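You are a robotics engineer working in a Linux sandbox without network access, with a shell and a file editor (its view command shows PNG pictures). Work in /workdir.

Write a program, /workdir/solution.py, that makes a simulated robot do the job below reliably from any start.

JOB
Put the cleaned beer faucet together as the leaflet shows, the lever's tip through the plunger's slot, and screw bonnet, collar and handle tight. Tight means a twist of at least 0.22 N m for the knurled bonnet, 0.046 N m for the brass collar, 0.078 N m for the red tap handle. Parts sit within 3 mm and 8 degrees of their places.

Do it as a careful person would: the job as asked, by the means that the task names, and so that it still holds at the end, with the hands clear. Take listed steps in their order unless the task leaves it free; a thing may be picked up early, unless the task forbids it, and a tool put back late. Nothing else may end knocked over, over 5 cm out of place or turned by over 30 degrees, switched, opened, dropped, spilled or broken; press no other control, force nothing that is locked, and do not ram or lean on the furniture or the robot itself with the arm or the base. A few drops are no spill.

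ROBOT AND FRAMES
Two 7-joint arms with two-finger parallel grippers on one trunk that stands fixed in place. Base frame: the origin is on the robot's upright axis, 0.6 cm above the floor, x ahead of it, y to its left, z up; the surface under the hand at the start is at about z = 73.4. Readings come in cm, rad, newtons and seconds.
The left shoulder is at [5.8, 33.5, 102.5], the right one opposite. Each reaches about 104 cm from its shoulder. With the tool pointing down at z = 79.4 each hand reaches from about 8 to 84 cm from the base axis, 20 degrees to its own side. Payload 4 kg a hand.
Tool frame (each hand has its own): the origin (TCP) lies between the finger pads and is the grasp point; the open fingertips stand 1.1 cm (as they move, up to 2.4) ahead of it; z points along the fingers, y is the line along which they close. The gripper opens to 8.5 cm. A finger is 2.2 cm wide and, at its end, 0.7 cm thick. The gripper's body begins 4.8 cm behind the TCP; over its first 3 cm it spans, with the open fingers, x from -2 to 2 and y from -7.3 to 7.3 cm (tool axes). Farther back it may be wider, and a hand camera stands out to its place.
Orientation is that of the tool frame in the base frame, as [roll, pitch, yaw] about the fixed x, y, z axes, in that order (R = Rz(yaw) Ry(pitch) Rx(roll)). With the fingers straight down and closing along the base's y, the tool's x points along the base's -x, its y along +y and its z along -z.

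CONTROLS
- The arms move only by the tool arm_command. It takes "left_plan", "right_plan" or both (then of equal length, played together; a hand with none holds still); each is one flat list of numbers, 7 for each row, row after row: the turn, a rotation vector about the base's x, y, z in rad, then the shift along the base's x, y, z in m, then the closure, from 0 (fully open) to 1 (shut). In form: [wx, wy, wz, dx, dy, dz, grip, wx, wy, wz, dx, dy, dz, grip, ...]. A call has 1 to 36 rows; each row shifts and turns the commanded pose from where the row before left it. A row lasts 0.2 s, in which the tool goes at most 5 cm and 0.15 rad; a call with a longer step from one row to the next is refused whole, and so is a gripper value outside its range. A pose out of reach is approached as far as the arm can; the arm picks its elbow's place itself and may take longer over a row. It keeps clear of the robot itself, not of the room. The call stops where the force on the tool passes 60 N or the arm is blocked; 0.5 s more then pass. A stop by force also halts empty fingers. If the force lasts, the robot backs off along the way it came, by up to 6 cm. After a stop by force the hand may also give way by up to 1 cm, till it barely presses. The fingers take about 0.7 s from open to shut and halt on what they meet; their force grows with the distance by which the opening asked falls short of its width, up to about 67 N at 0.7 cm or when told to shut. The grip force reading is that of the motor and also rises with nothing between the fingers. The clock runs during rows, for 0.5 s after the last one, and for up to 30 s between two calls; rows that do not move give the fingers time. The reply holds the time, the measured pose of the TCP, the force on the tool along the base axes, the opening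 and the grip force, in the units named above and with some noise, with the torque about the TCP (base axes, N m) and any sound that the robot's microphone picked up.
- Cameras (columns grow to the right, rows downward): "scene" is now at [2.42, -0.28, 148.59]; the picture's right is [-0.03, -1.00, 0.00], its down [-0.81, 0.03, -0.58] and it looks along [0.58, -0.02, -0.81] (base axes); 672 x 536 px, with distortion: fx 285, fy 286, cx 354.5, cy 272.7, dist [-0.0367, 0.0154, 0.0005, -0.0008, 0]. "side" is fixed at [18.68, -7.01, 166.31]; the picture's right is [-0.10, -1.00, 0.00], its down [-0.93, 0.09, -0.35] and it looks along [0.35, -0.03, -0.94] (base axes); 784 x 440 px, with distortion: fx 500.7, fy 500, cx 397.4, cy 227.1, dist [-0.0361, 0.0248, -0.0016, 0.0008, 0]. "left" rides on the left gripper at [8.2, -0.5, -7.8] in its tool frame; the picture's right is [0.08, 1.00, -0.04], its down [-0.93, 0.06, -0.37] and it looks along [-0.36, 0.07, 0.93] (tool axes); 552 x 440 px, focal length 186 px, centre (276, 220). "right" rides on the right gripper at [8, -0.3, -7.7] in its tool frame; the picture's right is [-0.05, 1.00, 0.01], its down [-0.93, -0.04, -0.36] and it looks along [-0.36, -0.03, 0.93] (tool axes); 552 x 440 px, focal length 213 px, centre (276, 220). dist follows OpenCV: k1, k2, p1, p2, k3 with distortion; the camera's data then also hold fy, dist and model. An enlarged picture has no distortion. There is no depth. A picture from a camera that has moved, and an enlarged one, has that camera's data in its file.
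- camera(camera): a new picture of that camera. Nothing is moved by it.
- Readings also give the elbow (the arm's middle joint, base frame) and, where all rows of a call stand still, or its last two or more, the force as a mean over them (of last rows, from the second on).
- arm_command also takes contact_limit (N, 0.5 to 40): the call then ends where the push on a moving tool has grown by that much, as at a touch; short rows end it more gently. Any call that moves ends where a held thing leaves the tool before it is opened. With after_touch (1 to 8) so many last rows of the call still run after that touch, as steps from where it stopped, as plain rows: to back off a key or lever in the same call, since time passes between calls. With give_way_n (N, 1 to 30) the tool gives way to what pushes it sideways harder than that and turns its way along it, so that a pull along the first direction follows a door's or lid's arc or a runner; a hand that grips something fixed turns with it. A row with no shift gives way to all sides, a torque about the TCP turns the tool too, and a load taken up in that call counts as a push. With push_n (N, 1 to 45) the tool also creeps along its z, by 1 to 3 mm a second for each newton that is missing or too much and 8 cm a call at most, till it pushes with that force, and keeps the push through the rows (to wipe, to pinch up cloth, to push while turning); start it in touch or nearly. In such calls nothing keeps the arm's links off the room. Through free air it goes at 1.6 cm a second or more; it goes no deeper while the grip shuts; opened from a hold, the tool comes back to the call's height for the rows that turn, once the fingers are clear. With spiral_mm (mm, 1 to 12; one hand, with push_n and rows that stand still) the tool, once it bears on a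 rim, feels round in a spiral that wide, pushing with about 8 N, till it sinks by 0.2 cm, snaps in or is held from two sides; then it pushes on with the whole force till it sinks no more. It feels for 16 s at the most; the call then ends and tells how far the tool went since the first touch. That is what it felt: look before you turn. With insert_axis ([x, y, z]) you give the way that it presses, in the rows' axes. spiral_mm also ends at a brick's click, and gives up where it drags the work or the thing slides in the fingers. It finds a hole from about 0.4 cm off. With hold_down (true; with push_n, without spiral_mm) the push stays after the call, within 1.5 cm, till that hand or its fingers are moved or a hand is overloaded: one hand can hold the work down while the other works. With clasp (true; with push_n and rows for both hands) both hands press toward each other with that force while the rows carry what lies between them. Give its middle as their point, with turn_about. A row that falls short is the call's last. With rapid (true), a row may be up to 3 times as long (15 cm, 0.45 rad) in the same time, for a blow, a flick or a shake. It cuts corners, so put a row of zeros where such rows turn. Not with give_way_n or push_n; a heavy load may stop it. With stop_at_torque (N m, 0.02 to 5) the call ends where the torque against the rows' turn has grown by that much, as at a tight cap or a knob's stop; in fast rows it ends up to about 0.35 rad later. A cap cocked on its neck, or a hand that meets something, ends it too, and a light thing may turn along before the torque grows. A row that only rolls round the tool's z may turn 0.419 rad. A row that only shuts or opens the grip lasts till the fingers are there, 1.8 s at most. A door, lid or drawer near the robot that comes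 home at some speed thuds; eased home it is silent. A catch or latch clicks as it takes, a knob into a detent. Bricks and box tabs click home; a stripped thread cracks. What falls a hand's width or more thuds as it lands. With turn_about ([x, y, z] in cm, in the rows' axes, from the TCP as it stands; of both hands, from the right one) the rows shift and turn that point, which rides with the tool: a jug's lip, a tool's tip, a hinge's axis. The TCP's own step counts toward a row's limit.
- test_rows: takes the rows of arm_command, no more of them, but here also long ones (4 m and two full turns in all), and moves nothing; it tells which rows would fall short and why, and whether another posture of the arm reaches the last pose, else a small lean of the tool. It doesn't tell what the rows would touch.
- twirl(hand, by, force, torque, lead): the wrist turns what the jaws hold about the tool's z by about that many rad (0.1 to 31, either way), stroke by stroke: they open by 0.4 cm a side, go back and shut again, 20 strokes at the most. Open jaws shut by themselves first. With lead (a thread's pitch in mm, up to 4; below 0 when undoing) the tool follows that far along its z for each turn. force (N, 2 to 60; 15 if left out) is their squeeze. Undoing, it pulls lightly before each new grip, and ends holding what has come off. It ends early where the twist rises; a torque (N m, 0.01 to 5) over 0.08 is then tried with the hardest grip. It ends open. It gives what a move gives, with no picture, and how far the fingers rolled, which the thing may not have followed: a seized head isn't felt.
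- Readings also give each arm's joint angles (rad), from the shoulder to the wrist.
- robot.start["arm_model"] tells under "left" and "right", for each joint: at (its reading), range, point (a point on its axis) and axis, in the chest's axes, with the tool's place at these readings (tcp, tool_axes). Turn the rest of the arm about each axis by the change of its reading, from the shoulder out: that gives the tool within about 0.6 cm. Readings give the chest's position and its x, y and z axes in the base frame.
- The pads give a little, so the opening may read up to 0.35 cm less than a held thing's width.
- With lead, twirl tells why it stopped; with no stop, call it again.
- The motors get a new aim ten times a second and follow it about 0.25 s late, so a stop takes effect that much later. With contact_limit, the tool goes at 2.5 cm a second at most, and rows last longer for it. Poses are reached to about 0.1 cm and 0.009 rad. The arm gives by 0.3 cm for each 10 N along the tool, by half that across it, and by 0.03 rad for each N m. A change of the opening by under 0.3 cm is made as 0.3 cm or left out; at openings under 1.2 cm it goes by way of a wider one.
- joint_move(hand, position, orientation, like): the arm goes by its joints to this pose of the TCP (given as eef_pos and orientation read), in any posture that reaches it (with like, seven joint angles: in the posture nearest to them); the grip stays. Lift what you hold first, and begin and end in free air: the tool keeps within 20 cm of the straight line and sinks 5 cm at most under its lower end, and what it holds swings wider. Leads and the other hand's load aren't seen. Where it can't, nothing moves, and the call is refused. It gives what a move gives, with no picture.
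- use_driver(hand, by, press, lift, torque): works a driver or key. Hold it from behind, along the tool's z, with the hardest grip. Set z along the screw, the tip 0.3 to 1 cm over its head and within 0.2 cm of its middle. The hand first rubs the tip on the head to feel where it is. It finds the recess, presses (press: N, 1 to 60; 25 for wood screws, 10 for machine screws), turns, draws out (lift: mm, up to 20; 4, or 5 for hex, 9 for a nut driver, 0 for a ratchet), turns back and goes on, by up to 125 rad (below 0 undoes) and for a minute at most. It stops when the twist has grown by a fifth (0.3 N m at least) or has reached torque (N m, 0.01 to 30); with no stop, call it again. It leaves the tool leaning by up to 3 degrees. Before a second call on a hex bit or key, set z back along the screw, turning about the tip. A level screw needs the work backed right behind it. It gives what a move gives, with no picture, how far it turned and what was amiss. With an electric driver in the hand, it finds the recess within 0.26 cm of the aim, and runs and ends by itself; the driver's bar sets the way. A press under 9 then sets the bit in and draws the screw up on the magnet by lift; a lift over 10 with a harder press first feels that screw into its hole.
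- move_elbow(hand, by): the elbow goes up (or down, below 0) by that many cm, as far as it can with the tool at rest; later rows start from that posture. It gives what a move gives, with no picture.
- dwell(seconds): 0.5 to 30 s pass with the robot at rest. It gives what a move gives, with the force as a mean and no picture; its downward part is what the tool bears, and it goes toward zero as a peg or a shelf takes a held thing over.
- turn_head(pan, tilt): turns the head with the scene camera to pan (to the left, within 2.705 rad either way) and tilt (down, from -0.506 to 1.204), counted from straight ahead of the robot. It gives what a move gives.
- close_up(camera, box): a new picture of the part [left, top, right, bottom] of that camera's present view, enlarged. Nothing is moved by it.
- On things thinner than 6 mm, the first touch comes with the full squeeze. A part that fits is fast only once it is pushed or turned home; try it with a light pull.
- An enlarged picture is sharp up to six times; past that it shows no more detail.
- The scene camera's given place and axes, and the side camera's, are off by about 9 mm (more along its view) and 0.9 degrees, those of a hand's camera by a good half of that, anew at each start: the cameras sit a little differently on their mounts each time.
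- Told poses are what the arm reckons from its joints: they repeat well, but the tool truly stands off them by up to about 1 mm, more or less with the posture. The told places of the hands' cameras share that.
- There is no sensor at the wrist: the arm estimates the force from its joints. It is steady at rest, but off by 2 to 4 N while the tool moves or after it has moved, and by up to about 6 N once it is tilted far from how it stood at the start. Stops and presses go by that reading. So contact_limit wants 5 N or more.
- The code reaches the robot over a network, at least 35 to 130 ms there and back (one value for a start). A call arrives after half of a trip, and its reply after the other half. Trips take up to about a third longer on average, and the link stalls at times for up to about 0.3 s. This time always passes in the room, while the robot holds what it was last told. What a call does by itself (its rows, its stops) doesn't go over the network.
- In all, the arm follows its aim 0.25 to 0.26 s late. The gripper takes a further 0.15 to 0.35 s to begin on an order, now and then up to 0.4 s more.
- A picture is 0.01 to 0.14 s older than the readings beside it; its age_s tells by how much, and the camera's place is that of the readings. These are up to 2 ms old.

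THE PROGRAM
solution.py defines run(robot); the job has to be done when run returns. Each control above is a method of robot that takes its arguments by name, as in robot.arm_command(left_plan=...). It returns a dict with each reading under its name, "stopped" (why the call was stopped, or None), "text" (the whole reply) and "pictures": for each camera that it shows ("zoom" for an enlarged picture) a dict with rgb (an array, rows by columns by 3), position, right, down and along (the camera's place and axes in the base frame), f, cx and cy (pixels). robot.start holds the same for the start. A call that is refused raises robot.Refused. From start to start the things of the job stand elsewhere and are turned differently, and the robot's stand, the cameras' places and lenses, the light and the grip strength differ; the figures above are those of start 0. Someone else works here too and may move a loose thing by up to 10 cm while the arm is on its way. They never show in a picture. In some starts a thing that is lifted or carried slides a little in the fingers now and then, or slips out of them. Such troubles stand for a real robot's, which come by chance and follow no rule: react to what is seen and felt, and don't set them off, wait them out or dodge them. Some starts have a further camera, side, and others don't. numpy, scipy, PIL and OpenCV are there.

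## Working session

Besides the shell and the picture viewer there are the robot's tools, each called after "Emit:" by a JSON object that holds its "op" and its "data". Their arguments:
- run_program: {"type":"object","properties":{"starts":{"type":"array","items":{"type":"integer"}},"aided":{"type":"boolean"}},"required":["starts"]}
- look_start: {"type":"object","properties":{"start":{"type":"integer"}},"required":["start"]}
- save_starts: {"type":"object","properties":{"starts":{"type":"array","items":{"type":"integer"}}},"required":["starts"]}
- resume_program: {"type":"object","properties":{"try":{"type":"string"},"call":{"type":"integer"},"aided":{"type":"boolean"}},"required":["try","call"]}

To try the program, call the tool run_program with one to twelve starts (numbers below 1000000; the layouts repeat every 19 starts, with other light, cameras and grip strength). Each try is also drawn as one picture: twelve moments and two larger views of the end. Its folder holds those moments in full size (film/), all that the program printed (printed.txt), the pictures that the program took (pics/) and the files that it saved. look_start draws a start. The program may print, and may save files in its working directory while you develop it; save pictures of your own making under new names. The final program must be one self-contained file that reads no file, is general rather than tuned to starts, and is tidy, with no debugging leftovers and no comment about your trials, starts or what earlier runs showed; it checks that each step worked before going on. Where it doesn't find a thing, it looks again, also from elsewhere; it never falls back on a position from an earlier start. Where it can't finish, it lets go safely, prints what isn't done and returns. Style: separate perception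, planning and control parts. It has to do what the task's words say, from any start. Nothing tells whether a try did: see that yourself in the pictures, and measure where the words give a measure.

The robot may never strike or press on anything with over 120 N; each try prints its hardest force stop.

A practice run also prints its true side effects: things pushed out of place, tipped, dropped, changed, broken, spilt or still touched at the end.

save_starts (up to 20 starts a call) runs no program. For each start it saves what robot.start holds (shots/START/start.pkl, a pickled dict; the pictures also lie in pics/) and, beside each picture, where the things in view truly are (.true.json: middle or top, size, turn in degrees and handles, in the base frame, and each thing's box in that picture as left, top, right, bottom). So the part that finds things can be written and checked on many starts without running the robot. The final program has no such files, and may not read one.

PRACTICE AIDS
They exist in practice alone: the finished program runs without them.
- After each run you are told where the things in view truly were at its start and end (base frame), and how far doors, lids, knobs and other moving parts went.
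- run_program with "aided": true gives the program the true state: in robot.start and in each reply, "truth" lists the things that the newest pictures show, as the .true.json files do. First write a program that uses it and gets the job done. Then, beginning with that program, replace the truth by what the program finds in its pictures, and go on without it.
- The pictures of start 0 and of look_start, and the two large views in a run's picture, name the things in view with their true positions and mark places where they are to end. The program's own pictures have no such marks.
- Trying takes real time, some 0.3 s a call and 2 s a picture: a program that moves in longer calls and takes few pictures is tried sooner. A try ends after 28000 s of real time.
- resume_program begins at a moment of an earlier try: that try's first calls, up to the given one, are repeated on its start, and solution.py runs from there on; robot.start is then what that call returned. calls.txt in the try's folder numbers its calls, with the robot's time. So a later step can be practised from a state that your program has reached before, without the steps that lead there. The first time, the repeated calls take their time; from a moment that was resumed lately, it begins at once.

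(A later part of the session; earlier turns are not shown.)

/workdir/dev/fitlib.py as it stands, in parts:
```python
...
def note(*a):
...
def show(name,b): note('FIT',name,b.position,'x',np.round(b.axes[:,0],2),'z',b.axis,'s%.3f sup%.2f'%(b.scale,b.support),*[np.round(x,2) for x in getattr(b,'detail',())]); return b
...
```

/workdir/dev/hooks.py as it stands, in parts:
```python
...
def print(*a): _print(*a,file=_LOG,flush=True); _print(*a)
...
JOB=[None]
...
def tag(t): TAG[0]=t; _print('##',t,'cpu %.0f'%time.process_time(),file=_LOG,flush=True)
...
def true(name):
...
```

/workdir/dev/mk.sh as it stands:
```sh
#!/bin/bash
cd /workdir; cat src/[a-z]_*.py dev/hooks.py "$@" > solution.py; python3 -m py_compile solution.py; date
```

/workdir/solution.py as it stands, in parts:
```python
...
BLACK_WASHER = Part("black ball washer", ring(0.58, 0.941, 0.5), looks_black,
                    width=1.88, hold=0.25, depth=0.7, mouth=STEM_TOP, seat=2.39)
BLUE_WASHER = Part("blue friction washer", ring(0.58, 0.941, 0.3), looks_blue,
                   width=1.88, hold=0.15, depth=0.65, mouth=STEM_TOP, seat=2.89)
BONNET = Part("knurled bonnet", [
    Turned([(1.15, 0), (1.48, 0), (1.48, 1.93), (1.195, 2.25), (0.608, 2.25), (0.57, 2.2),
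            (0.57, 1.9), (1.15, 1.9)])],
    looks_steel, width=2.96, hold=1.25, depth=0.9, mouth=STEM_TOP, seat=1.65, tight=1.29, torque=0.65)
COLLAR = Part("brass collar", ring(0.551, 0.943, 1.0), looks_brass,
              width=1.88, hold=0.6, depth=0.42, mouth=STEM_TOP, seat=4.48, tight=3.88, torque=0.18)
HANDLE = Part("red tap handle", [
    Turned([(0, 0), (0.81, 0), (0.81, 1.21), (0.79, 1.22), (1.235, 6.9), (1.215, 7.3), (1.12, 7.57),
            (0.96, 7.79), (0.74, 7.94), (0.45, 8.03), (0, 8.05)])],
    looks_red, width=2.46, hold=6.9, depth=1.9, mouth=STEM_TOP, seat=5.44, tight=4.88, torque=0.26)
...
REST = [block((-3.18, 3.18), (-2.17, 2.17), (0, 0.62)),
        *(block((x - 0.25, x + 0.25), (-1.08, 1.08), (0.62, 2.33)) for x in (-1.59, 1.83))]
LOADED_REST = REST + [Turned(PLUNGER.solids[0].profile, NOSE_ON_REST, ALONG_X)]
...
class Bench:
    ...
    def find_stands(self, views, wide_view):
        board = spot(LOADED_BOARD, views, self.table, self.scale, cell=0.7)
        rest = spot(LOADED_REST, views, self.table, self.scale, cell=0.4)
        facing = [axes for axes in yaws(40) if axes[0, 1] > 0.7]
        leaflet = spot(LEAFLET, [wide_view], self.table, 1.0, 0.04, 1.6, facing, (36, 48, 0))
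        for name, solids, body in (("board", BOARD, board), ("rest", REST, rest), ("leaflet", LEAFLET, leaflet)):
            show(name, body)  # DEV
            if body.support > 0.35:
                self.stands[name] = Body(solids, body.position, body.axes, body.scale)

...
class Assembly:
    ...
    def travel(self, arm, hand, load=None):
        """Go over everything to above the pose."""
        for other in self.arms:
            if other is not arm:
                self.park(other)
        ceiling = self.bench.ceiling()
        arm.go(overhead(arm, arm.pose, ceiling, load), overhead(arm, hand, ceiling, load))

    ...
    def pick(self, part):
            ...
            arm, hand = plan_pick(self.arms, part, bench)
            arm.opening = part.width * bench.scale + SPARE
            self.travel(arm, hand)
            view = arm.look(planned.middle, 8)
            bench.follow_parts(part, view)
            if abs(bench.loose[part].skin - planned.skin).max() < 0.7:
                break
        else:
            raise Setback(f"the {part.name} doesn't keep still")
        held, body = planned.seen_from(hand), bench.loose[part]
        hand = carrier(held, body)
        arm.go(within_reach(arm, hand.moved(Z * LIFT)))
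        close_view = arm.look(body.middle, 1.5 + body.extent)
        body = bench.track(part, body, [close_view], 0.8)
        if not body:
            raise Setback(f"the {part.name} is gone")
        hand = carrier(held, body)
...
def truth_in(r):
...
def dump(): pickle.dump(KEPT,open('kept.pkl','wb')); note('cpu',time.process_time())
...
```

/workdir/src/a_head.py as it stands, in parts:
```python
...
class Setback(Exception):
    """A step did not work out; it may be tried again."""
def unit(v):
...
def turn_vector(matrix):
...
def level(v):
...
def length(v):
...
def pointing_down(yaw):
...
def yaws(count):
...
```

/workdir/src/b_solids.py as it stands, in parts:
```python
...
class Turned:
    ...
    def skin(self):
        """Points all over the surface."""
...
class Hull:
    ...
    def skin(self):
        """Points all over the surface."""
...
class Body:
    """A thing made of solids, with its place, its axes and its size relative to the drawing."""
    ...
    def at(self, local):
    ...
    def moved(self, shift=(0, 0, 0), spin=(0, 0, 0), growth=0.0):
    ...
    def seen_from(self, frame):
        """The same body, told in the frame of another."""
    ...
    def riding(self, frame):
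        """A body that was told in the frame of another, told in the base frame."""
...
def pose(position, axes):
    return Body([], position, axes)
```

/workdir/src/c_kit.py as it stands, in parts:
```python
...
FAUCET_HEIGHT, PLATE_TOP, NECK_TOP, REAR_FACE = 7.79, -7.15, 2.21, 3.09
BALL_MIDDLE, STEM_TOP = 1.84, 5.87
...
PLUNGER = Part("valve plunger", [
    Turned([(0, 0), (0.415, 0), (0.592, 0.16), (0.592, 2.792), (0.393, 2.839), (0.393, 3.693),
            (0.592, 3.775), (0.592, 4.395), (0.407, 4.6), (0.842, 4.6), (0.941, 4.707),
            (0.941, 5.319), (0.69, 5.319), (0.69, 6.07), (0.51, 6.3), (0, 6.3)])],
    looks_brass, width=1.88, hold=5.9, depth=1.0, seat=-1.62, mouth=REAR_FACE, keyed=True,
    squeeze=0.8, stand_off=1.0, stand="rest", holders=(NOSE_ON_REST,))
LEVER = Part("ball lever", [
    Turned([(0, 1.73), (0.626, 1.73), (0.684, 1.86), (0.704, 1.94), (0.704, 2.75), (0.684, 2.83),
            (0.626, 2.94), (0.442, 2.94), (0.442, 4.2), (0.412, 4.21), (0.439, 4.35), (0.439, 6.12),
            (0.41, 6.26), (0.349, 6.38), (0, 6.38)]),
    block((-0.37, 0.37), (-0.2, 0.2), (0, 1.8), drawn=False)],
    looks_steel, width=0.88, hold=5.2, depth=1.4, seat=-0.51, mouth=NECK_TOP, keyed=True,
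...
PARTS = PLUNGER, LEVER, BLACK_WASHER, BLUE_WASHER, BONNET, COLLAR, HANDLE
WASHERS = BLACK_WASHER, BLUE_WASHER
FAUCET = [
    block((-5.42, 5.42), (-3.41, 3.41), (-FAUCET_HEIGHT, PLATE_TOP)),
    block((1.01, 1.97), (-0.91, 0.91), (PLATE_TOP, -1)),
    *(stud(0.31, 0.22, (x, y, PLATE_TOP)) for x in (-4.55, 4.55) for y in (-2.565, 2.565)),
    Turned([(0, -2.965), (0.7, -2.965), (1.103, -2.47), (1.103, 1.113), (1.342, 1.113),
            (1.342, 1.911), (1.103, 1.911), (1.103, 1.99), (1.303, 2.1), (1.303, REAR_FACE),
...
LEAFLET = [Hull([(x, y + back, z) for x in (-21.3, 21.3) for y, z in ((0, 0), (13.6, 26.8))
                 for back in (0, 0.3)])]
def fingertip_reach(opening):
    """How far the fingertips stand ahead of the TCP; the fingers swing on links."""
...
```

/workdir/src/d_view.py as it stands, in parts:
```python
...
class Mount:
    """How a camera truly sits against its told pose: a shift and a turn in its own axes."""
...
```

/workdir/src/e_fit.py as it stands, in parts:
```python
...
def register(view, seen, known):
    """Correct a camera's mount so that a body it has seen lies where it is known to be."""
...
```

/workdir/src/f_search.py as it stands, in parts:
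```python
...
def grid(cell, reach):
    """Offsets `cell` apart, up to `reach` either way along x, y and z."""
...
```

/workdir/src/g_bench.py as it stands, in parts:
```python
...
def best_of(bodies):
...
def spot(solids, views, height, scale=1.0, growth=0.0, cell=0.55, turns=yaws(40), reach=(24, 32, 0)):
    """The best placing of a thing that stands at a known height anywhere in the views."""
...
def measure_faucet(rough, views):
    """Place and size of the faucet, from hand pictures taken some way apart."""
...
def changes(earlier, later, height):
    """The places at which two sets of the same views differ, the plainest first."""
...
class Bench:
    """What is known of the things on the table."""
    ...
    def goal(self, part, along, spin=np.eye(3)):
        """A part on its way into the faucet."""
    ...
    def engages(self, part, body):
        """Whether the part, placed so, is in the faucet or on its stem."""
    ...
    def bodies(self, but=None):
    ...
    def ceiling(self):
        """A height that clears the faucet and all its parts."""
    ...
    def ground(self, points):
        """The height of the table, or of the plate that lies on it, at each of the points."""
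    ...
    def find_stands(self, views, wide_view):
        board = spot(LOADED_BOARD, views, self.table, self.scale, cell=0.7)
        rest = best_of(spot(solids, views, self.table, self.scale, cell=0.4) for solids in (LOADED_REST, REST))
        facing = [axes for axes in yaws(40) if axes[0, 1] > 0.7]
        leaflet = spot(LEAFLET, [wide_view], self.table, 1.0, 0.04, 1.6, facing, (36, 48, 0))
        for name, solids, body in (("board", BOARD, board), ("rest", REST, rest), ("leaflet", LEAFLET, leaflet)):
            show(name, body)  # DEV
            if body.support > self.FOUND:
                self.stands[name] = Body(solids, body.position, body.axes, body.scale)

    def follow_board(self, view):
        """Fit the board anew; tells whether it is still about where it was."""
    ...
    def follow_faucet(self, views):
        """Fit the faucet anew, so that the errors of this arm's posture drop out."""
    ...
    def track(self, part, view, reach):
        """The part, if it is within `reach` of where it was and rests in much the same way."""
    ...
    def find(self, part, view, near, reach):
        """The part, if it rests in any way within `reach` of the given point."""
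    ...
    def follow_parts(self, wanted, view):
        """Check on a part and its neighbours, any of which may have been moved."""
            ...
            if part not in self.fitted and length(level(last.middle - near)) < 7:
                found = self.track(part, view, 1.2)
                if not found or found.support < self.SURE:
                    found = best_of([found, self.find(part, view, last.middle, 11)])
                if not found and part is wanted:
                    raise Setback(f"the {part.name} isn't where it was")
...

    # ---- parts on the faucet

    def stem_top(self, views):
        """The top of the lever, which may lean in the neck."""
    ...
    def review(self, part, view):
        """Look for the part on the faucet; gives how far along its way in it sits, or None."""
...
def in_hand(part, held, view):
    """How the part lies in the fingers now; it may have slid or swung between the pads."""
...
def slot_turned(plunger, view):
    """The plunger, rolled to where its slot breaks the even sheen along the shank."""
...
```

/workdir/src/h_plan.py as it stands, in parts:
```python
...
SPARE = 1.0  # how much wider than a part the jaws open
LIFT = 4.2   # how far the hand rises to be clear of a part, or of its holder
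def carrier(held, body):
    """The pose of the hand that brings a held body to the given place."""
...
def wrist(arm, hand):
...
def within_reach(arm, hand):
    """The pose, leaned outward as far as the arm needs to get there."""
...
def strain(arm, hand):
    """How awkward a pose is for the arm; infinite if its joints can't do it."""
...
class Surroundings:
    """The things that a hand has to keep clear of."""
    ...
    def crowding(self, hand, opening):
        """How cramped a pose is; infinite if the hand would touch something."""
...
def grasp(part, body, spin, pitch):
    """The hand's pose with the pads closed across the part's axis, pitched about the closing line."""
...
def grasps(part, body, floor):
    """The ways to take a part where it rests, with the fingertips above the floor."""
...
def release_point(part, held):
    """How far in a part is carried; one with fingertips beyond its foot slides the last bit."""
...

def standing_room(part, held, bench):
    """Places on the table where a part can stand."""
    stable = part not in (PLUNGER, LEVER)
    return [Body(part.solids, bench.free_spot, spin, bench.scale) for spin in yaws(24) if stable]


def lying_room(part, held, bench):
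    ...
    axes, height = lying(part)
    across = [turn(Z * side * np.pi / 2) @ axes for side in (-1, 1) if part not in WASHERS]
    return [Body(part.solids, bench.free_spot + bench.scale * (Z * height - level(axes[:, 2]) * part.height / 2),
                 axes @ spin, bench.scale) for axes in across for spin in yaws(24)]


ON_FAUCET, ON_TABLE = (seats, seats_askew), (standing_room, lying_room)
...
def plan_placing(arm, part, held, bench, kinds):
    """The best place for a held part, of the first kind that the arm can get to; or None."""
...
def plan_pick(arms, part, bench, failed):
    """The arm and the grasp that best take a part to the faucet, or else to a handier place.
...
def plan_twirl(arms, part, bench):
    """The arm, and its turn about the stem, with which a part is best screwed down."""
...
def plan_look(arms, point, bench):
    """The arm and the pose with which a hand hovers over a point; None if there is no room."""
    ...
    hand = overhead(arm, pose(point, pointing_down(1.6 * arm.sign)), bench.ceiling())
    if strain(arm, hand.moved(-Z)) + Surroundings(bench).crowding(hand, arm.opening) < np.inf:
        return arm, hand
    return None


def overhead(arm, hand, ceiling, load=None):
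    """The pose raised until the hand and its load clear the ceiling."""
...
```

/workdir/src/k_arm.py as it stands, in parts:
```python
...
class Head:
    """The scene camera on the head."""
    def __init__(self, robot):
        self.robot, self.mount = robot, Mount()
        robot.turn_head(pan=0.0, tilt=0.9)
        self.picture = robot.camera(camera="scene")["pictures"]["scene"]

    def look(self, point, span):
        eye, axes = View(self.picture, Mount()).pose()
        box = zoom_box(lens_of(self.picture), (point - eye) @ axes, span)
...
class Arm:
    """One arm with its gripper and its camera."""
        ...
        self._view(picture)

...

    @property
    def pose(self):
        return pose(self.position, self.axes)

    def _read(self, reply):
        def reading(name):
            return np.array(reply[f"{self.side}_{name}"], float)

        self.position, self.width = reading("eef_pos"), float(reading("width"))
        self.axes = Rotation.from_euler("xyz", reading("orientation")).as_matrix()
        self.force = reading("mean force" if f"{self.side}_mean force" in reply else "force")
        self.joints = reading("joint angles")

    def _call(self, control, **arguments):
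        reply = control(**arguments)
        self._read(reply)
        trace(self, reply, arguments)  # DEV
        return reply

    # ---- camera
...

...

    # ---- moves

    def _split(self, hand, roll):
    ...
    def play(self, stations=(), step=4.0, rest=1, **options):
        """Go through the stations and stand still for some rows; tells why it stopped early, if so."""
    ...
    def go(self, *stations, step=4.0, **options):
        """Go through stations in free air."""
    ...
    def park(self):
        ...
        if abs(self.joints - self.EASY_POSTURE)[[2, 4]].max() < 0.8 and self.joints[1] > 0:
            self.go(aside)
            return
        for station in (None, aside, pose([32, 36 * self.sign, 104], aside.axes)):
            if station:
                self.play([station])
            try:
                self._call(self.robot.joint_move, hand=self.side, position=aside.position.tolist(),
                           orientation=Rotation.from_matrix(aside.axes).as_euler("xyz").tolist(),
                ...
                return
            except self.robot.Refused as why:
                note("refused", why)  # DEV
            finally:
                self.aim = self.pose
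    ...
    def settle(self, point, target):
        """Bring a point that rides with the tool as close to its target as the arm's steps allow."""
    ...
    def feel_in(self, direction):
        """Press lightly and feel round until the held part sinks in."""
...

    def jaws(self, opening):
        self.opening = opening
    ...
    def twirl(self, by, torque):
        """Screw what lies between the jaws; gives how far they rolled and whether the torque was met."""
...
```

```bash
cd /workdir && python3 - <<'E'
p='/workdir/src/h_plan.py'; s=open(p).read()
s=s.replace("""    if strain(arm, hand.moved(-Z)) + Surroundings(bench).crowding(hand, arm.opening) < np.inf:
        return arm, hand
    return None
""","""    return (arm, hand) if Surroundings(bench).crowding(hand, arm.opening) < 1 else None
""")
s=s.replace("""    stable = part not in (PLUNGER, LEVER)
    return [Body(part.solids, bench.free_spot, spin, bench.scale) for spin in yaws(24) if stable]
""","""    foot = free_spot(bench, part)
    return [Body(part.solids, foot, spin, bench.scale) for spin in yaws(24) if not part.keyed]
""")
s=s.replace("""    across = [turn(Z * side * np.pi / 2) @ axes for side in (-1, 1) if part not in WASHERS]
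    return [Body(part.solids, bench.free_spot + bench.scale * (Z * height - level(axes[:, 2]) * part.height / 2),
                 axes @ spin, bench.scale) for axes in across for spin in yaws(24)]
""","""    middle = free_spot(bench, part) + Z * height * bench.scale
    across = [turn(Z * side * np.pi / 2) @ axes for side in (-1, 1) if part not in WASHERS]
    return [Body(part.solids, middle - level(axes[:, 2]) * part.height / 2, axes @ spin, bench.scale)
            for axes in across for spin in yaws(24)]
""")
s=s.replace('''def standing_room(''','''def free_spot(bench, part):
    """The point of the table before the faucet that is farthest from all other things."""
    points = bench.faucet.at(-Z * FAUCET_HEIGHT) - 5 * X + grid(2, (4, 16, 0))
    gaps = [np.linalg.norm(level(points - body.middle), axis=1) - body.extent
            for body in bench.bodies(but=part) if body.solids is not LEAFLET]
    return points[np.min(gaps, axis=0).argmax()]


def standing_room(''')
open(p,'w').write(s)

p='/workdir/src/k_arm.py'; s=open(p).read()
s=s.replace('''        self.robot, self.mount = robot, Mount()
        robot.turn_head(pan=0.0, tilt=0.9)
        self.picture = robot.camera(camera="scene")["pictures"]["scene"]

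    def look(self, point, span):
''','''        self.robot, self.mount, self.picture = robot, Mount(), None

    def turn(self, pan):
        self.robot.turn_head(pan=pan, tilt=0.9)
        self.picture = self.robot.camera(camera="scene")["pictures"]["scene"]

    def look(self, point, span):
        """An enlarged picture that shows at least `span` cm round the point."""
''')
s=s.replace('''    def _read(self, reply):
''','''    @property
    def holds(self):
        """Whether something keeps the jaws from closing as far as they were told."""
        return self.width > self.opening + 0.2

    @property
    def parked(self):
        return self.position[1] * self.sign > 56 and self.position[2] > 98

    def _read(self, reply):
''')
s=s.replace('''        self.go(aside)

    @property
    def parked(self):
        return self.position[1] * self.sign > 56 and self.position[2] > 98

''','''        self.go(aside)

''')
s=s.replace('''    def jaws(self, opening):''','''    def touch_down(self):
        """Feel for the ground with the fingertips and stay just above it."""
        self.play([self.aim.moved(-0.8 * Z)], step=0.1, contact_limit=6)
        self.go(self.pose.moved(self.STEP * Z))

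    def jaws(self, opening):''')
open(p,'w').write(s)
E
cat > src/m_job.py <<'E'
# ======================================================================================
# Control: the job
# ======================================================================================

class Assembly:
    TABLE = 73.4  # about where the table is, until the faucet is measured
    TRIES = 8     # for each part

    def __init__(self, robot):
        self.head = Head(robot)
        self.arms = [Arm(robot, side) for side in ("left", "right")]
        self.arm = None    # the arm at work
        self.held = None   # the part in its fingers, in the tool's frame
        self.bench = self.pan = self.first_views = None
        self.grasps, self.finds = [], []  # what has been tried for the present part

    def fit(self, part):
        """Put a part on and screw it down; after a setback, look anew and try again."""
        self.grasps, self.finds = [], []
        for attempt in range(self.TRIES):
            try:
                if attempt or part not in self.bench.parts:
                    self.recover(part)
                if part not in self.bench.fitted:
                    self.pick(part)
                    self.insert(part)
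                if part.torque:
                    self.tighten(part)
                return
            except Setback as why:
                print(f"Setback with the {part.name}: {why}.")
        raise Setback(f"the {part.name} didn't go on in {self.TRIES} tries")

    # ---- getting about

    def park(self, *arms):
        for arm in arms or self.arms:
            if not arm.parked:
                if self.bench:
                    arm.go(overhead(arm, arm.pose, self.bench.ceiling()), rest=0)
                arm.park()

    def travel(self, arm, hand):
        """Go over everything to above the pose."""
        self.park(*(other for other in self.arms if other is not arm))
        self.arm, ceiling = arm, self.bench.ceiling()
        arm.go(overhead(arm, arm.pose, ceiling, self.held), overhead(arm, hand, ceiling, self.held))

    # ---- looking round

    def table_views(self):
        return [self.head.look(turn(Z * self.pan) @ [59, y, self.TABLE], 23) for y in (30, 0, -30)]

    def survey(self):
        """Find the faucet, set the three cameras right, and find the parts."""
        self.park()
        for self.pan in (0.0, -0.35, 0.35):
            tag("survey")  # DEV
            self.head.turn(self.pan)
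            self.first_views = self.table_views()
            rough = spot(FAUCET, self.first_views, self.TABLE + FAUCET_HEIGHT, growth=0.045)
            close_view = self.head.look(rough.middle, 10)
            rough = fit(rough, [close_view], (0.3, 0.3, 0), 0.02 * Z, 0.02)
            show("rough", rough)  # DEV
            if rough.support > Bench.FOUND:
                self.bench = Bench(rough)
                faucet = self.look_closer(rough)
                show("faucet", faucet)  # DEV
                if faucet.support > Bench.FOUND:
                    register(close_view, rough, faucet)
                    self.bench = Bench(faucet)
                    self.take_stock(self.first_views)
                    return
        raise Setback("the faucet isn't to be seen")

    def look_closer(self, faucet):
        far, near = sorted(self.arms, key=lambda arm: -length(faucet.position - arm.shoulder))
        self.calibrate(far, faucet)
        self.park()
        self.calibrate(near, faucet)
        views = []
        tag("faucet")  # DEV
        for offset in ((-7, 0, 10), (0, -6 * near.sign, 10), (3, 3 * near.sign, 10)):
            near.go(within_reach(near, pose(faucet.position + offset, pointing_down(1.6 * near.sign))))
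            views.append(near.look(faucet.position - 3 * Z, 7.5))
        self.park()
        return measure_faucet(faucet, views)

    def calibrate(self, arm, faucet):
        """Let a hand's camera look at its own fingers, with the table as a background."""
        tag("fingers")  # DEV
        for ahead, aside, yaw in ((-10, 12, 1.2), (-4, 6, 2.0), (-12, 0, 1.6)):
            arm.go(within_reach(arm, pose(faucet.position + [ahead, aside * arm.sign, 13],
                                          pointing_down(yaw * arm.sign))))
            arm.mount, views = Mount(), []
            for opening, sides in ((arm.OPEN, (-1, 1)), (2.0, (0,))):
                arm.jaws(opening)
                for side in sides:
                    pad = arm.pose.at([0.3, side * (opening / 2 + 0.3), fingertip_reach(opening) - 2])
                    views.append((arm.width, arm.look(pad, 2.5)))
            if calibrate(arm.mount, views) > Bench.SURE:
                note("mount", arm.side, arm.mount.error)  # DEV
                return
        raise Setback(f"the {arm.side} camera doesn't make out its fingers")

    def take_stock(self, views):
        """Find the stands, and on them the parts that are not on the faucet."""
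        bench = self.bench
        tag("stock")  # DEV
        bench.find_stands(views, self.head.look(bench.faucet.position + 22 * X, 38))
        bench.parts = {part: body for part, body in bench.parts.items() if part in bench.fitted}
        for name, reach in (("board", 11), ("rest", 4)):
            if name in bench.stands:
                view = self.head.look(bench.stands[name].position + 2 * Z, 11)
                if name == "board":
                    bench.follow_board(view)
                for part in reversed(PARTS):
                    if part.stand == name and part not in bench.fitted:
                        found = bench.find(part, view, bench.stands[name].position, reach)
                        if found:
                            bench.parts[part] = found

    # ---- after a setback

    def recover(self, part):
        """Get the hand free, and know again where the part is."""
        tag("recover " + part.name)  # DEV
        if self.held and self.arm.holds and not self.bench.engages(part, self.held.riding(self.arm)):
            self.put_down(part)
            return
        if self.arm and not self.arm.parked:
            self.let_go(part)
        last, faucet = self.bench.parts.get(part), self.bench.faucet
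        if last and length(level(last.middle - faucet.position)) < 8:
            for _ in self.hover(faucet.position + [(0, 0, 0), (-6, 0, 0)]):
                if self.inspect(part) is not None:
                    return
        self.search_for(part)

    def put_down(self, part):
        arm, bench = self.arm, self.bench
        place = plan_placing(arm, part, self.held, bench, ON_TABLE)
        if not place:
            place = self.held.riding(pose(free_spot(bench, part), pointing_down(1.6 * arm.sign)))
            place = place.moved(Z * (bench.table - place.skin[:, 2].min()))
        hand = carrier(self.held, place)
        self.travel(arm, hand)
        arm.play([hand.moved(2 * Z), hand.moved(-0.5 * Z)], step=0.4, contact_limit=7)
        self.let_go(part)

    def hover(self, points):
        """Bring a hand over each of the points in turn, where there is room."""
        for point in points:
            look = plan_look(self.arms, point, self.bench)
            if look:
                self.travel(*look)
                yield self.arm

    def search_for(self, part):
        """Look for a part all over the table. A find that led to nothing before counts less."""
        bench, best = self.bench, None
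        self.park()
        views = self.table_views()
        self.take_stock(views)
        for found in filter(None, self.sightings(part, views)):
            found.support *= 0.7 ** sum(length(found.middle - other.middle) < 0.7 for other in self.finds)
            best = best_of([best, found])
            if best.support > bench.SURE:
                break
        if not best:
            raise Setback(f"the {part.name} isn't to be seen")
        show(part.name, best); true(part.name)  # DEV
        bench.parts[part] = best
        self.finds.append(best)

    def sightings(self, part, views):
        """Finds of a part: on its stand, where the table has changed, behind things, anywhere."""
        bench = self.bench
        yield bench.parts.pop(part, None)
        tag("search " + part.name)  # DEV
        for place in changes(self.first_views, views, bench.table + 0.5)[:10]:
            yield bench.find(part, self.head.look(place, 8), place, 6)
        foot = bench.faucet.at(-Z * FAUCET_HEIGHT)
        for place in (foot, *(stand.position for stand in bench.stands.values() if stand.solids is not LEAFLET)):
            for arm in self.hover(place + [(6, 7, 0), (6, -7, 0)]):
                yield bench.find(part, arm.look(place, 12), place, 12)
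        self.park()
        for place in foot + grid(18, (18, 36, 0)):
            yield bench.find(part, self.head.look(place, 11), place, 10)

    # ---- taking a part

    def approach(self, part):
        """Go over the part and look at it, until it is where it was expected; gives the grasp."""
        bench = self.bench
        for _ in range(4):
            planned = bench.parts[part]
            arm, hand = plan_pick(self.arms, part, bench, self.grasps)
            self.grasps.append(hand)
            held = planned.seen_from(hand)
            arm.opening = part.width * bench.scale + SPARE
            self.travel(arm, hand)
            bench.follow_parts(part, arm.look(planned.middle, 8))
            if abs(bench.parts[part].skin - planned.skin).max() < 0.7:
                arm.go(within_reach(arm, carrier(held, bench.parts[part]).moved(Z * LIFT)), contact_limit=12)
                bench.pinpoint(part, arm.look(bench.parts[part].middle, 1.5 + planned.extent))
                if abs(bench.parts[part].skin - planned.skin).max() < 0.7 and angle_of(bench.parts[part], planned) < 0.1:
                    return carrier(held, bench.parts[part])
            self.grasps.pop()
        raise Setback(f"the {part.name} doesn't keep still")

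    def pick(self, part):
        """Take the part and draw it clear of what it rests on."""
        tag("pick " + part.name)  # DEV
        hand = self.approach(part)
        arm, bench = self.arm, self.bench
        body, width = bench.parts[part], part.width * bench.scale
        arm.go(hand.moved(Z * (LIFT - 1)), hand, step=0.5, contact_limit=10)
        arm.settle(np.zeros(3), hand.position)
        if part in WASHERS and body.position[2] < bench.ground(body.middle) + 0.4:
            arm.touch_down()
        held = body.seen_from(arm)
        arm.jaws(width - part.squeeze)
        true(part.name)  # DEV
        if not -0.2 < arm.width - width < 0.25:
            raise Setback(f"the jaws closed to {arm.width:.1f} cm, not to {width:.1f}")
        self.held = held.moved(-Y * held.at(Z * part.hold)[1])
        del bench.parts[part]
        way_out = Z * LIFT
        if bench.engages(part, body):
            way_out = bench.goal(part, part.mouth + part.stand_off).position - body.position
        arm.go(within_reach(arm, arm.aim.moved(way_out)), step=0.5, contact_limit=20)

    # ---- putting it on

    def line_up(self, part):
        """Bring the held part before its seat and look at both; gives the seat and the entry point."""
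        arm, bench = self.arm, self.bench
        for _ in range(3):
            seat = plan_placing(arm, part, self.held, bench, ON_FAUCET)
            if not seat:
                raise Setback("it can't be put on as it is held")
            spin = seat.seen_from(bench.goal(part, 0)).axes
            waiting = bench.goal(part, part.mouth + part.stand_off, spin)
            hand, middle = carrier(self.held, waiting), bench.goal(part, part.mouth / 2).position
            self.travel(arm, min((hand.moved(side * 4 * hand.axes[:, 1]) for side in (-1, 1)),
                                 key=lambda hand: length(wrist(arm, hand))))
            views = [arm.look(middle, 4.2)]
            arm.go(within_reach(arm, hand))
            views.append(arm.look(middle, 4.2))
            if not arm.holds:
                raise Setback("it has left the fingers")
            self.held = in_hand(part, self.held, arm.look_at(self.held.riding(arm)))
            true(part.name); show(part.name, self.held.riding(arm))  # DEV
            for view in views:
                view.load = self.held.riding(view.hand)
            bench.follow_faucet(views)
            if angle_of(self.held.riding(arm), waiting) < (0.15 if part is PLUNGER else 0.1):
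                entry = bench.stem_top(views) if part.mouth == STEM_TOP else bench.goal(part, part.mouth).position
                return bench.goal(part, release_point(part, self.held), spin), entry
        raise Setback("it keeps sliding in the fingers")

    def insert(self, part):
        """Slide the held part home, let go of it, and see that it sits there."""
        arm = self.arm
        tag("insert " + part.name)  # DEV
        for last_try in (False, True):
            seat, entry = self.line_up(part)
            home = carrier(self.held, seat)
            before = home.moved(entry - seat.position + 0.4 * seat.axis)
            arm.go(before, contact_limit=12)
            arm.settle(self.held.position, before.at(self.held.position))
            overshoot = 0.2 * (release_point(part, self.held) == part.seat)
            home = home.moved(arm.aim.position - before.position - overshoot * seat.axis)
            self.push(arm.aim.moved(-0.8 * seat.axis), home)
            if not self.reached(seat):
                arm.feel_in(-seat.axis)
            if part is LEVER and not self.reached(seat):
                self.find_slot(seat)
            if self.reached(seat):
                break
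            if last_try:
                raise Setback("it doesn't go home")
            arm.go(arm.pose.moved(before.position - home.position + 0.5 * seat.axis), step=0.5, contact_limit=20)
        self.let_go(part)
        self.inspect(part)
        if part not in self.bench.fitted:
            raise Setback("it isn't seen to sit right")

    def push(self, *stations):
        self.arm.play(stations, step=0.3, rest=2, contact_limit=8)
        if not self.arm.holds:
            raise Setback("it has left the fingers")

    def reached(self, seat):
        note("at", self.held.riding(self.arm).seen_from(seat).position)  # DEV
        return self.held.riding(self.arm).seen_from(seat).position[2] < 0.22

    def find_slot(self, seat):
        """Turn the lever in the neck, step by step, until its blade goes through the plunger's slot."""
        arm, lever = self.arm, self.held.riding(self.arm)
        if not self.bench.engages(LEVER, lever):
            return
        for steps in (1, 2, -1, -2, 3, 4, 5, 6, -3, -4, -5, -6, -7, -8, 7, 8):
            hand = carrier(self.held, lever.moved(spin=0.25 * steps * seat.axis))
            if strain(arm, hand) < np.inf:
                arm.play(arc(arm.pose.moved(0.3 * Z), hand.moved(0.3 * Z), lever.position))
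                self.push(hand.moved(Z * (seat.position[2] - lever.position[2] - 0.2)))
                if self.reached(seat):
                    return

    def let_go(self, part):
        """Open the jaws and draw the hand back."""
        arm, bench = self.arm, self.bench
        if self.held:
            bench.parts[part], self.held = self.held.riding(arm), None
        arm.jaws(min(max(part.width * bench.scale, arm.width * arm.holds) + SPARE, arm.OPEN))
        back = bench.goal(part, 0).axis * (part is PLUNGER and length(arm.position - bench.faucet.position) < 7)
        arm.go(within_reach(arm, arm.pose.moved(Z * LIFT + back)), step=1.5)

    def inspect(self, part):
        """Look how far along its way in a part sits."""
        along = self.bench.review(part, self.arm.look(self.bench.goal(part, 3).position, 4.5))
        note("along", part.name, along); true(part.name)  # DEV
        return along

    # ---- screwing it down

    def tighten(self, part):
        """Screw a part down until it is seen to be home and stands the torque twice running."""
        bench = self.bench
        tag("tighten " + part.name)  # DEV
        arm, spin = plan_twirl(self.arms, part, bench)
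        arm.opening = part.width * bench.scale + SPARE
        self.travel(arm, grasp(part, bench.goal(part, part.seat), spin, np.eye(3)))
        firm = False
        for _ in range(7):
            along = self.inspect(part)
            if part not in bench.fitted:
                raise Setback("it isn't seen on its thread")
            if firm and along < part.tight + 0.2:
                self.let_go(part)
                return
            hand = grasp(part, bench.goal(part, along), spin, np.eye(3))
            arm.go(hand, step=0.5, contact_limit=10)
            arm.settle(np.zeros(3), hand.position)
            if firm:  # it has bound half way
                arm.twirl(-9, 2 * part.torque)
                arm.jaws(part.width * bench.scale + SPARE)
            rolled, met = arm.twirl(31, part.torque)
            firm = met and rolled < 0.3
        raise Setback("it doesn't screw down")

    # ---- leaving off

    def withdraw(self, part):
        """Set down what is held and take both hands away."""
        if self.held and self.arm.holds and not self.bench.engages(part, self.held.riding(self.arm)):
            self.put_down(part)
        elif self.arm and not self.arm.parked:
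            self.let_go(part)
        self.park()


def run(robot):
    job, to_do = Assembly(robot), list(PARTS)
    JOB[0] = job  # DEV
    try:
        job.survey()
        while to_do:
            job.fit(to_do[0])
            print(f"The {to_do.pop(0).name} is on.")
    except Setback as why:
        print(f"Stopped: {why}. Not done: {', '.join(part.name for part in to_do)}.")
    try:
        job.withdraw(to_do[0]) if to_do else job.park()
    except Setback as why:
        print(f"The hands couldn't be taken away: {why}.")
E
python3 - <<'E'
p='/workdir/src/g_bench.py'; s=open(p).read()
s=s.replace('''    # ---- parts on the faucet
''','''    def pinpoint(self, part, view):
        """Place the part from a close picture."""
        found = self.track(part, view, 0.8)
        if not found:
            raise Setback(f"the {part.name} isn't where it was")
        self.parts[part] = slot_turned(found, view) if part is PLUNGER and not self.engages(part, found) else found

    # ---- parts on the faucet
''')
open(p,'w').write(s)
p='/workdir/src/b_solids.py'; s=open(p).read()
s=s.replace('''    return Body([], position, axes)
''','''    return Body([], position, axes)


def angle_of(body, other):
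    """By how much one body is turned against another."""
    return length(turn_vector(body.axes @ other.axes.T))
''')
open(p,'w').write(s)
p='/workdir/src/h_plan.py'; s=open(p).read()
s=s.replace('''def overhead(''','''def arc(start, end, pivot):
    """Stations between two poses that differ by a turn about the upright through the pivot."""
    angle = turn_vector(end.axes @ start.axes.T)[2]
    spins = turn(np.outer(np.arange(0, abs(angle), 0.13) * np.sign(angle), Z).reshape(-1, 3))
    return [pose(pivot + spin @ (start.position - pivot), spin @ start.axes) for spin in spins] + [end]


def overhead(''')
open(p,'w').write(s)
p='/workdir/src/k_arm.py'; s=open(p).read()
s=s.replace('''    # ---- moves
''','''    def look_at(self, body):
        """An enlarged picture of a whole body."""
        eye, sights = self.camera.riding(self).position, body.skin
        middle = unit(unit(sights - eye).min(axis=0) + unit(sights - eye).max(axis=0))
        return self.look(eye + 10 * middle, 0.9 + 10 * np.linalg.norm(unit(sights - eye) - middle, axis=1).max())

    # ---- moves
''')
s=s.replace('''        reply = control(**arguments)
        self._read(reply)''','''        try:
            reply = control(**arguments)
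        except self.robot.Refused as why:
            raise Setback(f"the robot refused: {why}") from None
        self._read(reply)''')
s=s.replace("""            except self.robot.Refused as why:
                note("refused", why)  # DEV
            finally""","""            except Setback:
                continue
            finally""")
open(p,'w').write(s)
E
```

```text
(no output)
```

```bash
cd /workdir && python3 - <<'E'
p='/workdir/src/h_plan.py'; s=open(p).read()
a=s.index('def arc('); b=s.index('def overhead('); s=s[:a]+s[b:]
open(p,'w').write(s)
p='/workdir/src/b_solids.py'; s=open(p).read()
s=s.replace('''    return length(turn_vector(body.axes @ other.axes.T))
''','''    return length(turn_vector(body.axes @ other.axes.T))


def much_the_same(body, other):
    return abs(body.skin - other.skin).max() < 0.7 and angle_of(body, other) < 0.2
''')
open(p,'w').write(s)
p='/workdir/src/g_bench.py'; s=open(p).read()
s=s.replace('''        rest = best_of(spot(solids, views, self.table, self.scale, cell=0.4) for solids in (LOADED_REST, REST))
''','''        rest = spot(LOADED_REST, views, self.table, self.scale, cell=0.4)
        if rest.support < self.SURE:
            rest = best_of([rest, spot(REST, views, self.table, self.scale, cell=0.4)])
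''')
open(p,'w').write(s)
p='/workdir/src/m_job.py'; s=open(p).read()
def rep(a,b):
    global s
    assert s.count(a)==1,a
    s=s.replace(a,b)
rep('''        for steps in (1, 2, -1, -2, 3, 4, 5, 6, -3, -4, -5, -6, -7, -8, 7, 8):''','''        for steps in (1, *range(2, -11, -1), *range(-11, 12)):''')
rep('''arm.play(arc(arm.pose.moved(0.3 * Z), hand.moved(0.3 * Z), lever.position))''','''arm.play([arm.aim.moved(0.3 * Z), hand.moved(0.3 * Z)])''')
rep('''            arm.go(arm.pose.moved(before.position - home.position + 0.5 * seat.axis), step=0.5, contact_limit=20)
''','''            self.draw_out(part)
''')
rep('''        way_out = Z * LIFT
        if bench.engages(part, body):
            way_out = bench.goal(part, part.mouth + part.stand_off).position - body.position
        arm.go(within_reach(arm, arm.aim.moved(way_out)), step=0.5, contact_limit=20)
''','''        if bench.engages(part, body):
            self.draw_out(part)
        else:
            arm.go(within_reach(arm, arm.aim.moved(Z * LIFT)), step=0.5, contact_limit=20)

    def draw_out(self, part):
        arm, clear = self.arm, self.bench.goal(part, part.mouth + 1)
        way = -clear.axis * self.held.riding(arm).seen_from(clear).position[2]
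        arm.go(arm.pose.moved(way), step=0.5, contact_limit=20)
''')
a=s.index('    def approach('); b=s.index('    def pick(')
s=s[:a]+'''    def approach(self, part):
        """Go over the part and look at it, until it is where it was expected; gives the grasp."""
        bench, failed = self.bench, list(self.grasps)
        for _ in range(4):
            planned = bench.parts[part]
            arm, hand = plan_pick(self.arms, part, bench, failed)
            self.grasps.append(hand)
            held = planned.seen_from(hand)
            arm.opening = part.width * bench.scale + SPARE
            self.travel(arm, hand)
            bench.follow_parts(part, arm.look(planned.middle, 8))
            if much_the_same(bench.parts[part], planned):
                arm.go(within_reach(arm, carrier(held, bench.parts[part]).moved(Z * LIFT)), contact_limit=12)
                bench.pinpoint(part, arm.look(bench.parts[part].middle, 1.5 + planned.extent))
                if much_the_same(bench.parts[part], planned):
                    return carrier(held, bench.parts[part])
        raise Setback("it doesn't keep still")

'''+s[b:]
rep('''        if self.held and self.arm.holds and not self.bench.engages(part, self.held.riding(self.arm)):
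            self.put_down(part)
            return
        if self.arm and not self.arm.parked:
            self.let_go(part)
        last,''','''        if self.free_hand(part):
            return
        last,''')
rep('''    def put_down(self, part):
''','''    def free_hand(self, part):
        """Let go of whatever is in the fingers; tells whether the part was set down on the table."""
        if self.held and self.arm.holds and not self.bench.engages(part, self.held.riding(self.arm)):
            self.put_down(part)
            return True
        if self.arm and not self.arm.parked:
            self.let_go(part)
        return False

    def put_down(self, part):
''')
rep('''        arm.play([hand.moved(2 * Z), hand.moved(-0.5 * Z)], step=0.4, contact_limit=7)
''','''        arm.go(hand.moved(1.5 * Z), contact_limit=15)
        arm.play([hand.moved(-0.5 * Z)], step=0.2, contact_limit=7)
''')
a=s.index('    # ---- leaving off'); 
s=s[:a].rstrip()+'''


def run(robot):
    job, done = Assembly(robot), []
    JOB[0] = job  # DEV
    part = PARTS[0]
    try:
        job.survey()
        for part in PARTS:
            job.fit(part)
            done.append(part)
        print("The faucet is together; bonnet, collar and handle are tight.")
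    except Setback as why:
        print(f"Stopped: {why}. Not done: {', '.join(left.name for left in PARTS if left not in done)}.")
    finally:
        try:
            if part not in done:
                job.free_hand(part)
            job.park()
        except Setback as why:
            print(f"The hands couldn't be taken away: {why}.")
'''
rep("for part in reversed(PARTS):","for part in (HANDLE, BONNET, LEVER, BLUE_WASHER, BLACK_WASHER, COLLAR, PLUNGER):")
rep('''        views = []
        tag("faucet")''','''        near.opening, views = near.OPEN, []
        tag("faucet")''')
rep("bench.goal(part, along), spin","bench.goal(part, max(along, part.tight)), spin")
open(p,'w').write(s)
E
cat > dev/e14.py <<'E'
_run=run
def run(robot):
    try: truth_in(robot.start); _run(robot)
    except Exception: print(traceback.format_exc()[-700:])
    finally: dump()
E
dev/mk.sh dev/e14.py; python3 -m pyflakes solution.py 2>/dev/null | head; python3 -c "import solution"
```

```text
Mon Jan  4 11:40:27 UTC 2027
```

Emit:
{"op": "run_program", "data": {"starts": [8,16,22,33], "aided": true}}

```text
start 8: the program ran to its end; ended at 568 s after 247 calls; force stops 0; side effects: none; picture: runs/021_start8/film.png
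truly, at the start (base frame, cm): valve plunger middle [78.0, -14.0, 76.3], turned -100.0 degrees; ball lever middle [61.5, 29.1, 78.2], turned -60.0 degrees; black ball washer middle [54.6, 27.5, 75.9], turned -101.0 degrees; blue friction washer middle [54.0, 33.3, 75.8], turned 127.0 degrees; knurled bonnet middle [52.9, 40.3, 75.8], turned -177.0 degrees; brass collar middle [60.2, 34.9, 75.1], turned 128.0 degrees; red tap handle middle [57.5, 38.3, 78.9], turned 166.0 degrees; drying board middle [56.7, 33.6, 75.2], turned -81.0 degrees
truly, at the end (base frame, cm): valve plunger middle [66.2, 9.8, 81.9], turned -84.0 degrees; ball lever middle [66.0, 11.4, 84.8], turned -88.0 degrees; black ball washer middle [66.0, 11.3, 84.7], turned -102.0 degrees; blue friction washer middle [66.1, 11.4, 85.1], turned 169.0 degrees; knurled bonnet middle [52.9, 40.3, 75.8], turned -178.0 degrees; brass collar middle [60.1, 34.9, 75.1], turned 128.0 degrees; red tap handle middle [57.4, 38.3, 78.9], turned 166.0 degrees; white spacer middle [56.0, -50.9, 75.5], turned -135.0 degrees; rubber bumper middle [60.6, -52.5, 74.7], turned -84.0 degrees; white spacer middle [57.9, -35.7, 75.5], turned -51.0 degrees; rubber bumper middle [68.5, -51.7, 74.7], turned -84.0 degrees; drying board middle [56.7, 33.6, 75.2], turned -82.0 degrees; red player middle [62.3, -78.7, 74.8], turned -84.0 degrees; red player middle [70.2, -77.9, 74.8], turned -84.0 degrees
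Setback with the valve plunger: the right hand fell short of its goal.
Setback with the valve plunger: the right hand fell short of its goal.
Setback with the knurled bonnet: there is no way to take the knurled bonnet.
Setback with the knurled bonnet: there is no way to take the knurled bonnet.
Setback with the knurled bonnet: there is no way to take the knurled bonnet.
Setback with the knurled bonnet: there is no way to take the knurled bonnet.
Setback with the knurled bonnet: there is no way to take the knurled bonnet.
Setback with the knurled bonnet: there is no way to take the knurled bonnet.
Setback with the knurled bonnet: there is no way to take the knurled bonnet.
Setback with the knurled bonnet: there is no way to take the knurled bonnet.
Stopped: the knurled bonnet didn't go on in 8 tries. Not done: knurled bonnet, brass collar, red tap handle.

start 16: the program ran to its end; ended at 1292 s after 310 calls; force stops 0; side effects: none; picture: runs/021_start16/film.png
truly, at the start (base frame, cm): valve plunger middle [63.1, -37.9, 76.9], turned -98.0 degrees; ball lever middle [73.1, -3.3, 78.4], turned 7.0 degrees; black ball washer middle [67.9, -3.4, 76.5], turned -69.0 degrees; blue friction washer middle [66.3, 1.6, 76.4], turned -52.0 degrees; knurled bonnet middle [63.3, 6.9, 76.4], turned 166.0 degrees; brass collar middle [70.1, 3.8, 75.8], turned -73.0 degrees; red tap handle middle [70.3, 9.8, 79.3], turned -43.0 degrees; drying board middle [68.8, 2.5, 75.8], turned -71.0 degrees; plunger rest middle [63.2, -37.0, 75.6], turned -98.0 degrees
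truly, at the end (base frame, cm): valve plunger middle [59.4, -23.3, 82.1], turned -103.0 degrees; ball lever middle [59.8, -21.8, 84.8], turned 83.0 degrees; black ball washer middle [59.7, -21.8, 84.8], turned -15.0 degrees; blue friction washer middle [59.7, -21.8, 85.2], turned -87.0 degrees; knurled bonnet middle [59.8, -21.8, 84.6], turned 160.0 degrees; brass collar middle [59.8, -21.8, 86.5], turned 22.0 degrees; red tap handle middle [59.8, -21.8, 91.0], turned 37.0 degrees; white spacer middle [33.6, -62.2, 76.4], turned -145.0 degrees; scrap tray middle [49.7, -68.2, 75.9], turned -163.0 degrees; white spacer middle [34.8, -73.3, 76.4], turned -104.0 degrees; rubber bumper middle [33.1, -80.1, 75.3], turned -104.0 degrees; rubber bumper middle [40.9, -82.0, 75.3], turned -104.0 degrees; black rod grip middle [50.6, -84.4, 78.5], turned -104.0 degrees; plunger rest middle [63.2, -37.0, 75.6], turned -97.0 degrees
Setback with the knurled bonnet: there is no way to take the knurled bonnet.
Setback with the knurled bonnet: it isn't seen on its thread.
Setback with the knurled bonnet: it doesn't screw down.
Setback with the knurled bonnet: it doesn't screw down.
The faucet is together; bonnet, collar and handle are tight.

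start 22: the program ran to its end; ended at 785 s after 249 calls; force stops 0; side effects: none; picture: runs/021_start22/film.png
truly, at the start (base frame, cm): valve plunger middle [61.1, -45.6, 75.9], turned -107.0 degrees; ball lever middle [58.6, -14.3, 77.7], turned -136.0 degrees; black ball washer middle [54.5, -10.2, 75.5], turned -150.0 degrees; blue friction washer middle [58.7, -6.5, 75.4], turned -129.0 degrees; knurled bonnet middle [63.8, -2.8, 75.4], turned -160.0 degrees; brass collar middle [62.5, -8.4, 74.8], turned 60.0 degrees; red tap handle middle [66.6, -6.6, 78.4], turned 49.0 degrees; plunger rest middle [61.4, -44.7, 74.6], turned -107.0 degrees; drying board middle [60.6, -8.4, 74.8], turned -136.0 degrees; white spacer middle [35.3, -69.1, 75.1], turned -83.0 degrees; scrap tray middle [57.6, -73.4, 74.9], turned -95.0 degrees
truly, at the end (base frame, cm): valve plunger middle [58.6, -28.3, 81.3], turned -102.0 degrees; ball lever middle [59.0, -26.7, 84.1], turned -111.0 degrees; black ball washer middle [59.0, -26.6, 84.0], turned 129.0 degrees; blue friction washer middle [59.0, -26.7, 84.4], turned 152.0 degrees; knurled bonnet middle [59.0, -26.7, 83.8], turned -107.0 degrees; brass collar middle [59.0, -26.7, 85.8], turned -145.0 degrees; red tap handle middle [59.0, -26.7, 90.4], turned -98.0 degrees; white spacer middle [35.3, -69.1, 75.1], turned -83.0 degrees; white spacer middle [36.3, -81.5, 75.1], turned -143.0 degrees; scrap tray middle [57.6, -73.4, 74.9], turned -95.0 degrees; plunger rest middle [61.4, -44.7, 74.6], turned -107.0 degrees; rubber bumper middle [41.9, -87.5, 74.3], turned -102.0 degrees; black rod grip middle [51.7, -89.5, 77.0], turned -102.0 degrees
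Setback with the knurled bonnet: there is no way to take the knurled bonnet.
Setback with the brass collar: the brass collar isn't where it was.
The faucet is together; bonnet, collar and handle are tight.

start 33: the program ran to its end; ended at 1127 s after 376 calls; force stops 0; side effects: none; picture: runs/021_start33/film.png
truly, at the start (base frame, cm): valve plunger middle [53.5, -37.8, 76.2], turned -108.0 degrees; ball lever middle [48.1, -3.2, 77.9], turned -129.0 degrees; black ball washer middle [44.6, -0.7, 75.8], turned -130.0 degrees; blue friction washer middle [48.6, 3.4, 75.7], turned 50.0 degrees; knurled bonnet middle [51.5, 6.3, 75.7], turned 76.0 degrees; brass collar middle [54.4, 1.4, 75.1], turned -40.0 degrees; red tap handle middle [57.6, 5.2, 78.7], turned 111.0 degrees; plunger rest middle [53.8, -36.9, 74.9], turned -108.0 degrees; drying board middle [50.6, 1.4, 75.1], turned -133.0 degrees
truly, at the end (base frame, cm): valve plunger middle [56.8, -24.8, 81.7], turned -104.0 degrees; ball lever middle [57.2, -23.2, 84.6], turned 76.0 degrees; black ball washer middle [57.2, -23.2, 84.5], turned -175.0 degrees; blue friction washer middle [57.2, -23.2, 85.0], turned 76.0 degrees; knurled bonnet middle [57.2, -23.3, 84.4], turned -123.0 degrees; brass collar middle [57.2, -23.2, 86.4], turned 1.0 degrees; red tap handle middle [57.2, -23.2, 91.1], turned 124.0 degrees; white spacer middle [36.8, -68.6, 75.7], turned -151.0 degrees; scrap tray middle [45.0, -70.9, 75.1], turned -119.0 degrees; white spacer middle [27.2, -75.2, 75.7], turned -128.0 degrees; rubber bumper middle [30.3, -81.5, 74.6], turned -104.0 degrees; rubber bumper middle [38.1, -83.5, 74.6], turned -104.0 degrees; plunger rest middle [53.9, -36.9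, 74.9], turned -108.0 degrees; black rod grip middle [47.8, -85.9, 77.3], turned -104.0 degrees
Setback with the valve plunger: stopped in row 4 (right hand): the held thing left the tool; the commanded pose is now the measured one.
Setback with the valve plunger: the jaws closed to 0.8 cm, not to 2.0.
Setback with the valve plunger: the jaws closed to 1.4 cm, not to 2.0.
Setback with the valve plunger: the jaws closed to 1.4 cm, not to 2.0.
Setback with the valve plunger: the jaws closed to 1.4 cm, not to 2.0.
Setback with the brass collar: stopped in row 4 (right hand): the force on the tool changed by as much as was asked; the commanded pose now lies on the row's line, as far along as the tool got.
The faucet is together; bonnet, collar and handle are tight.
```

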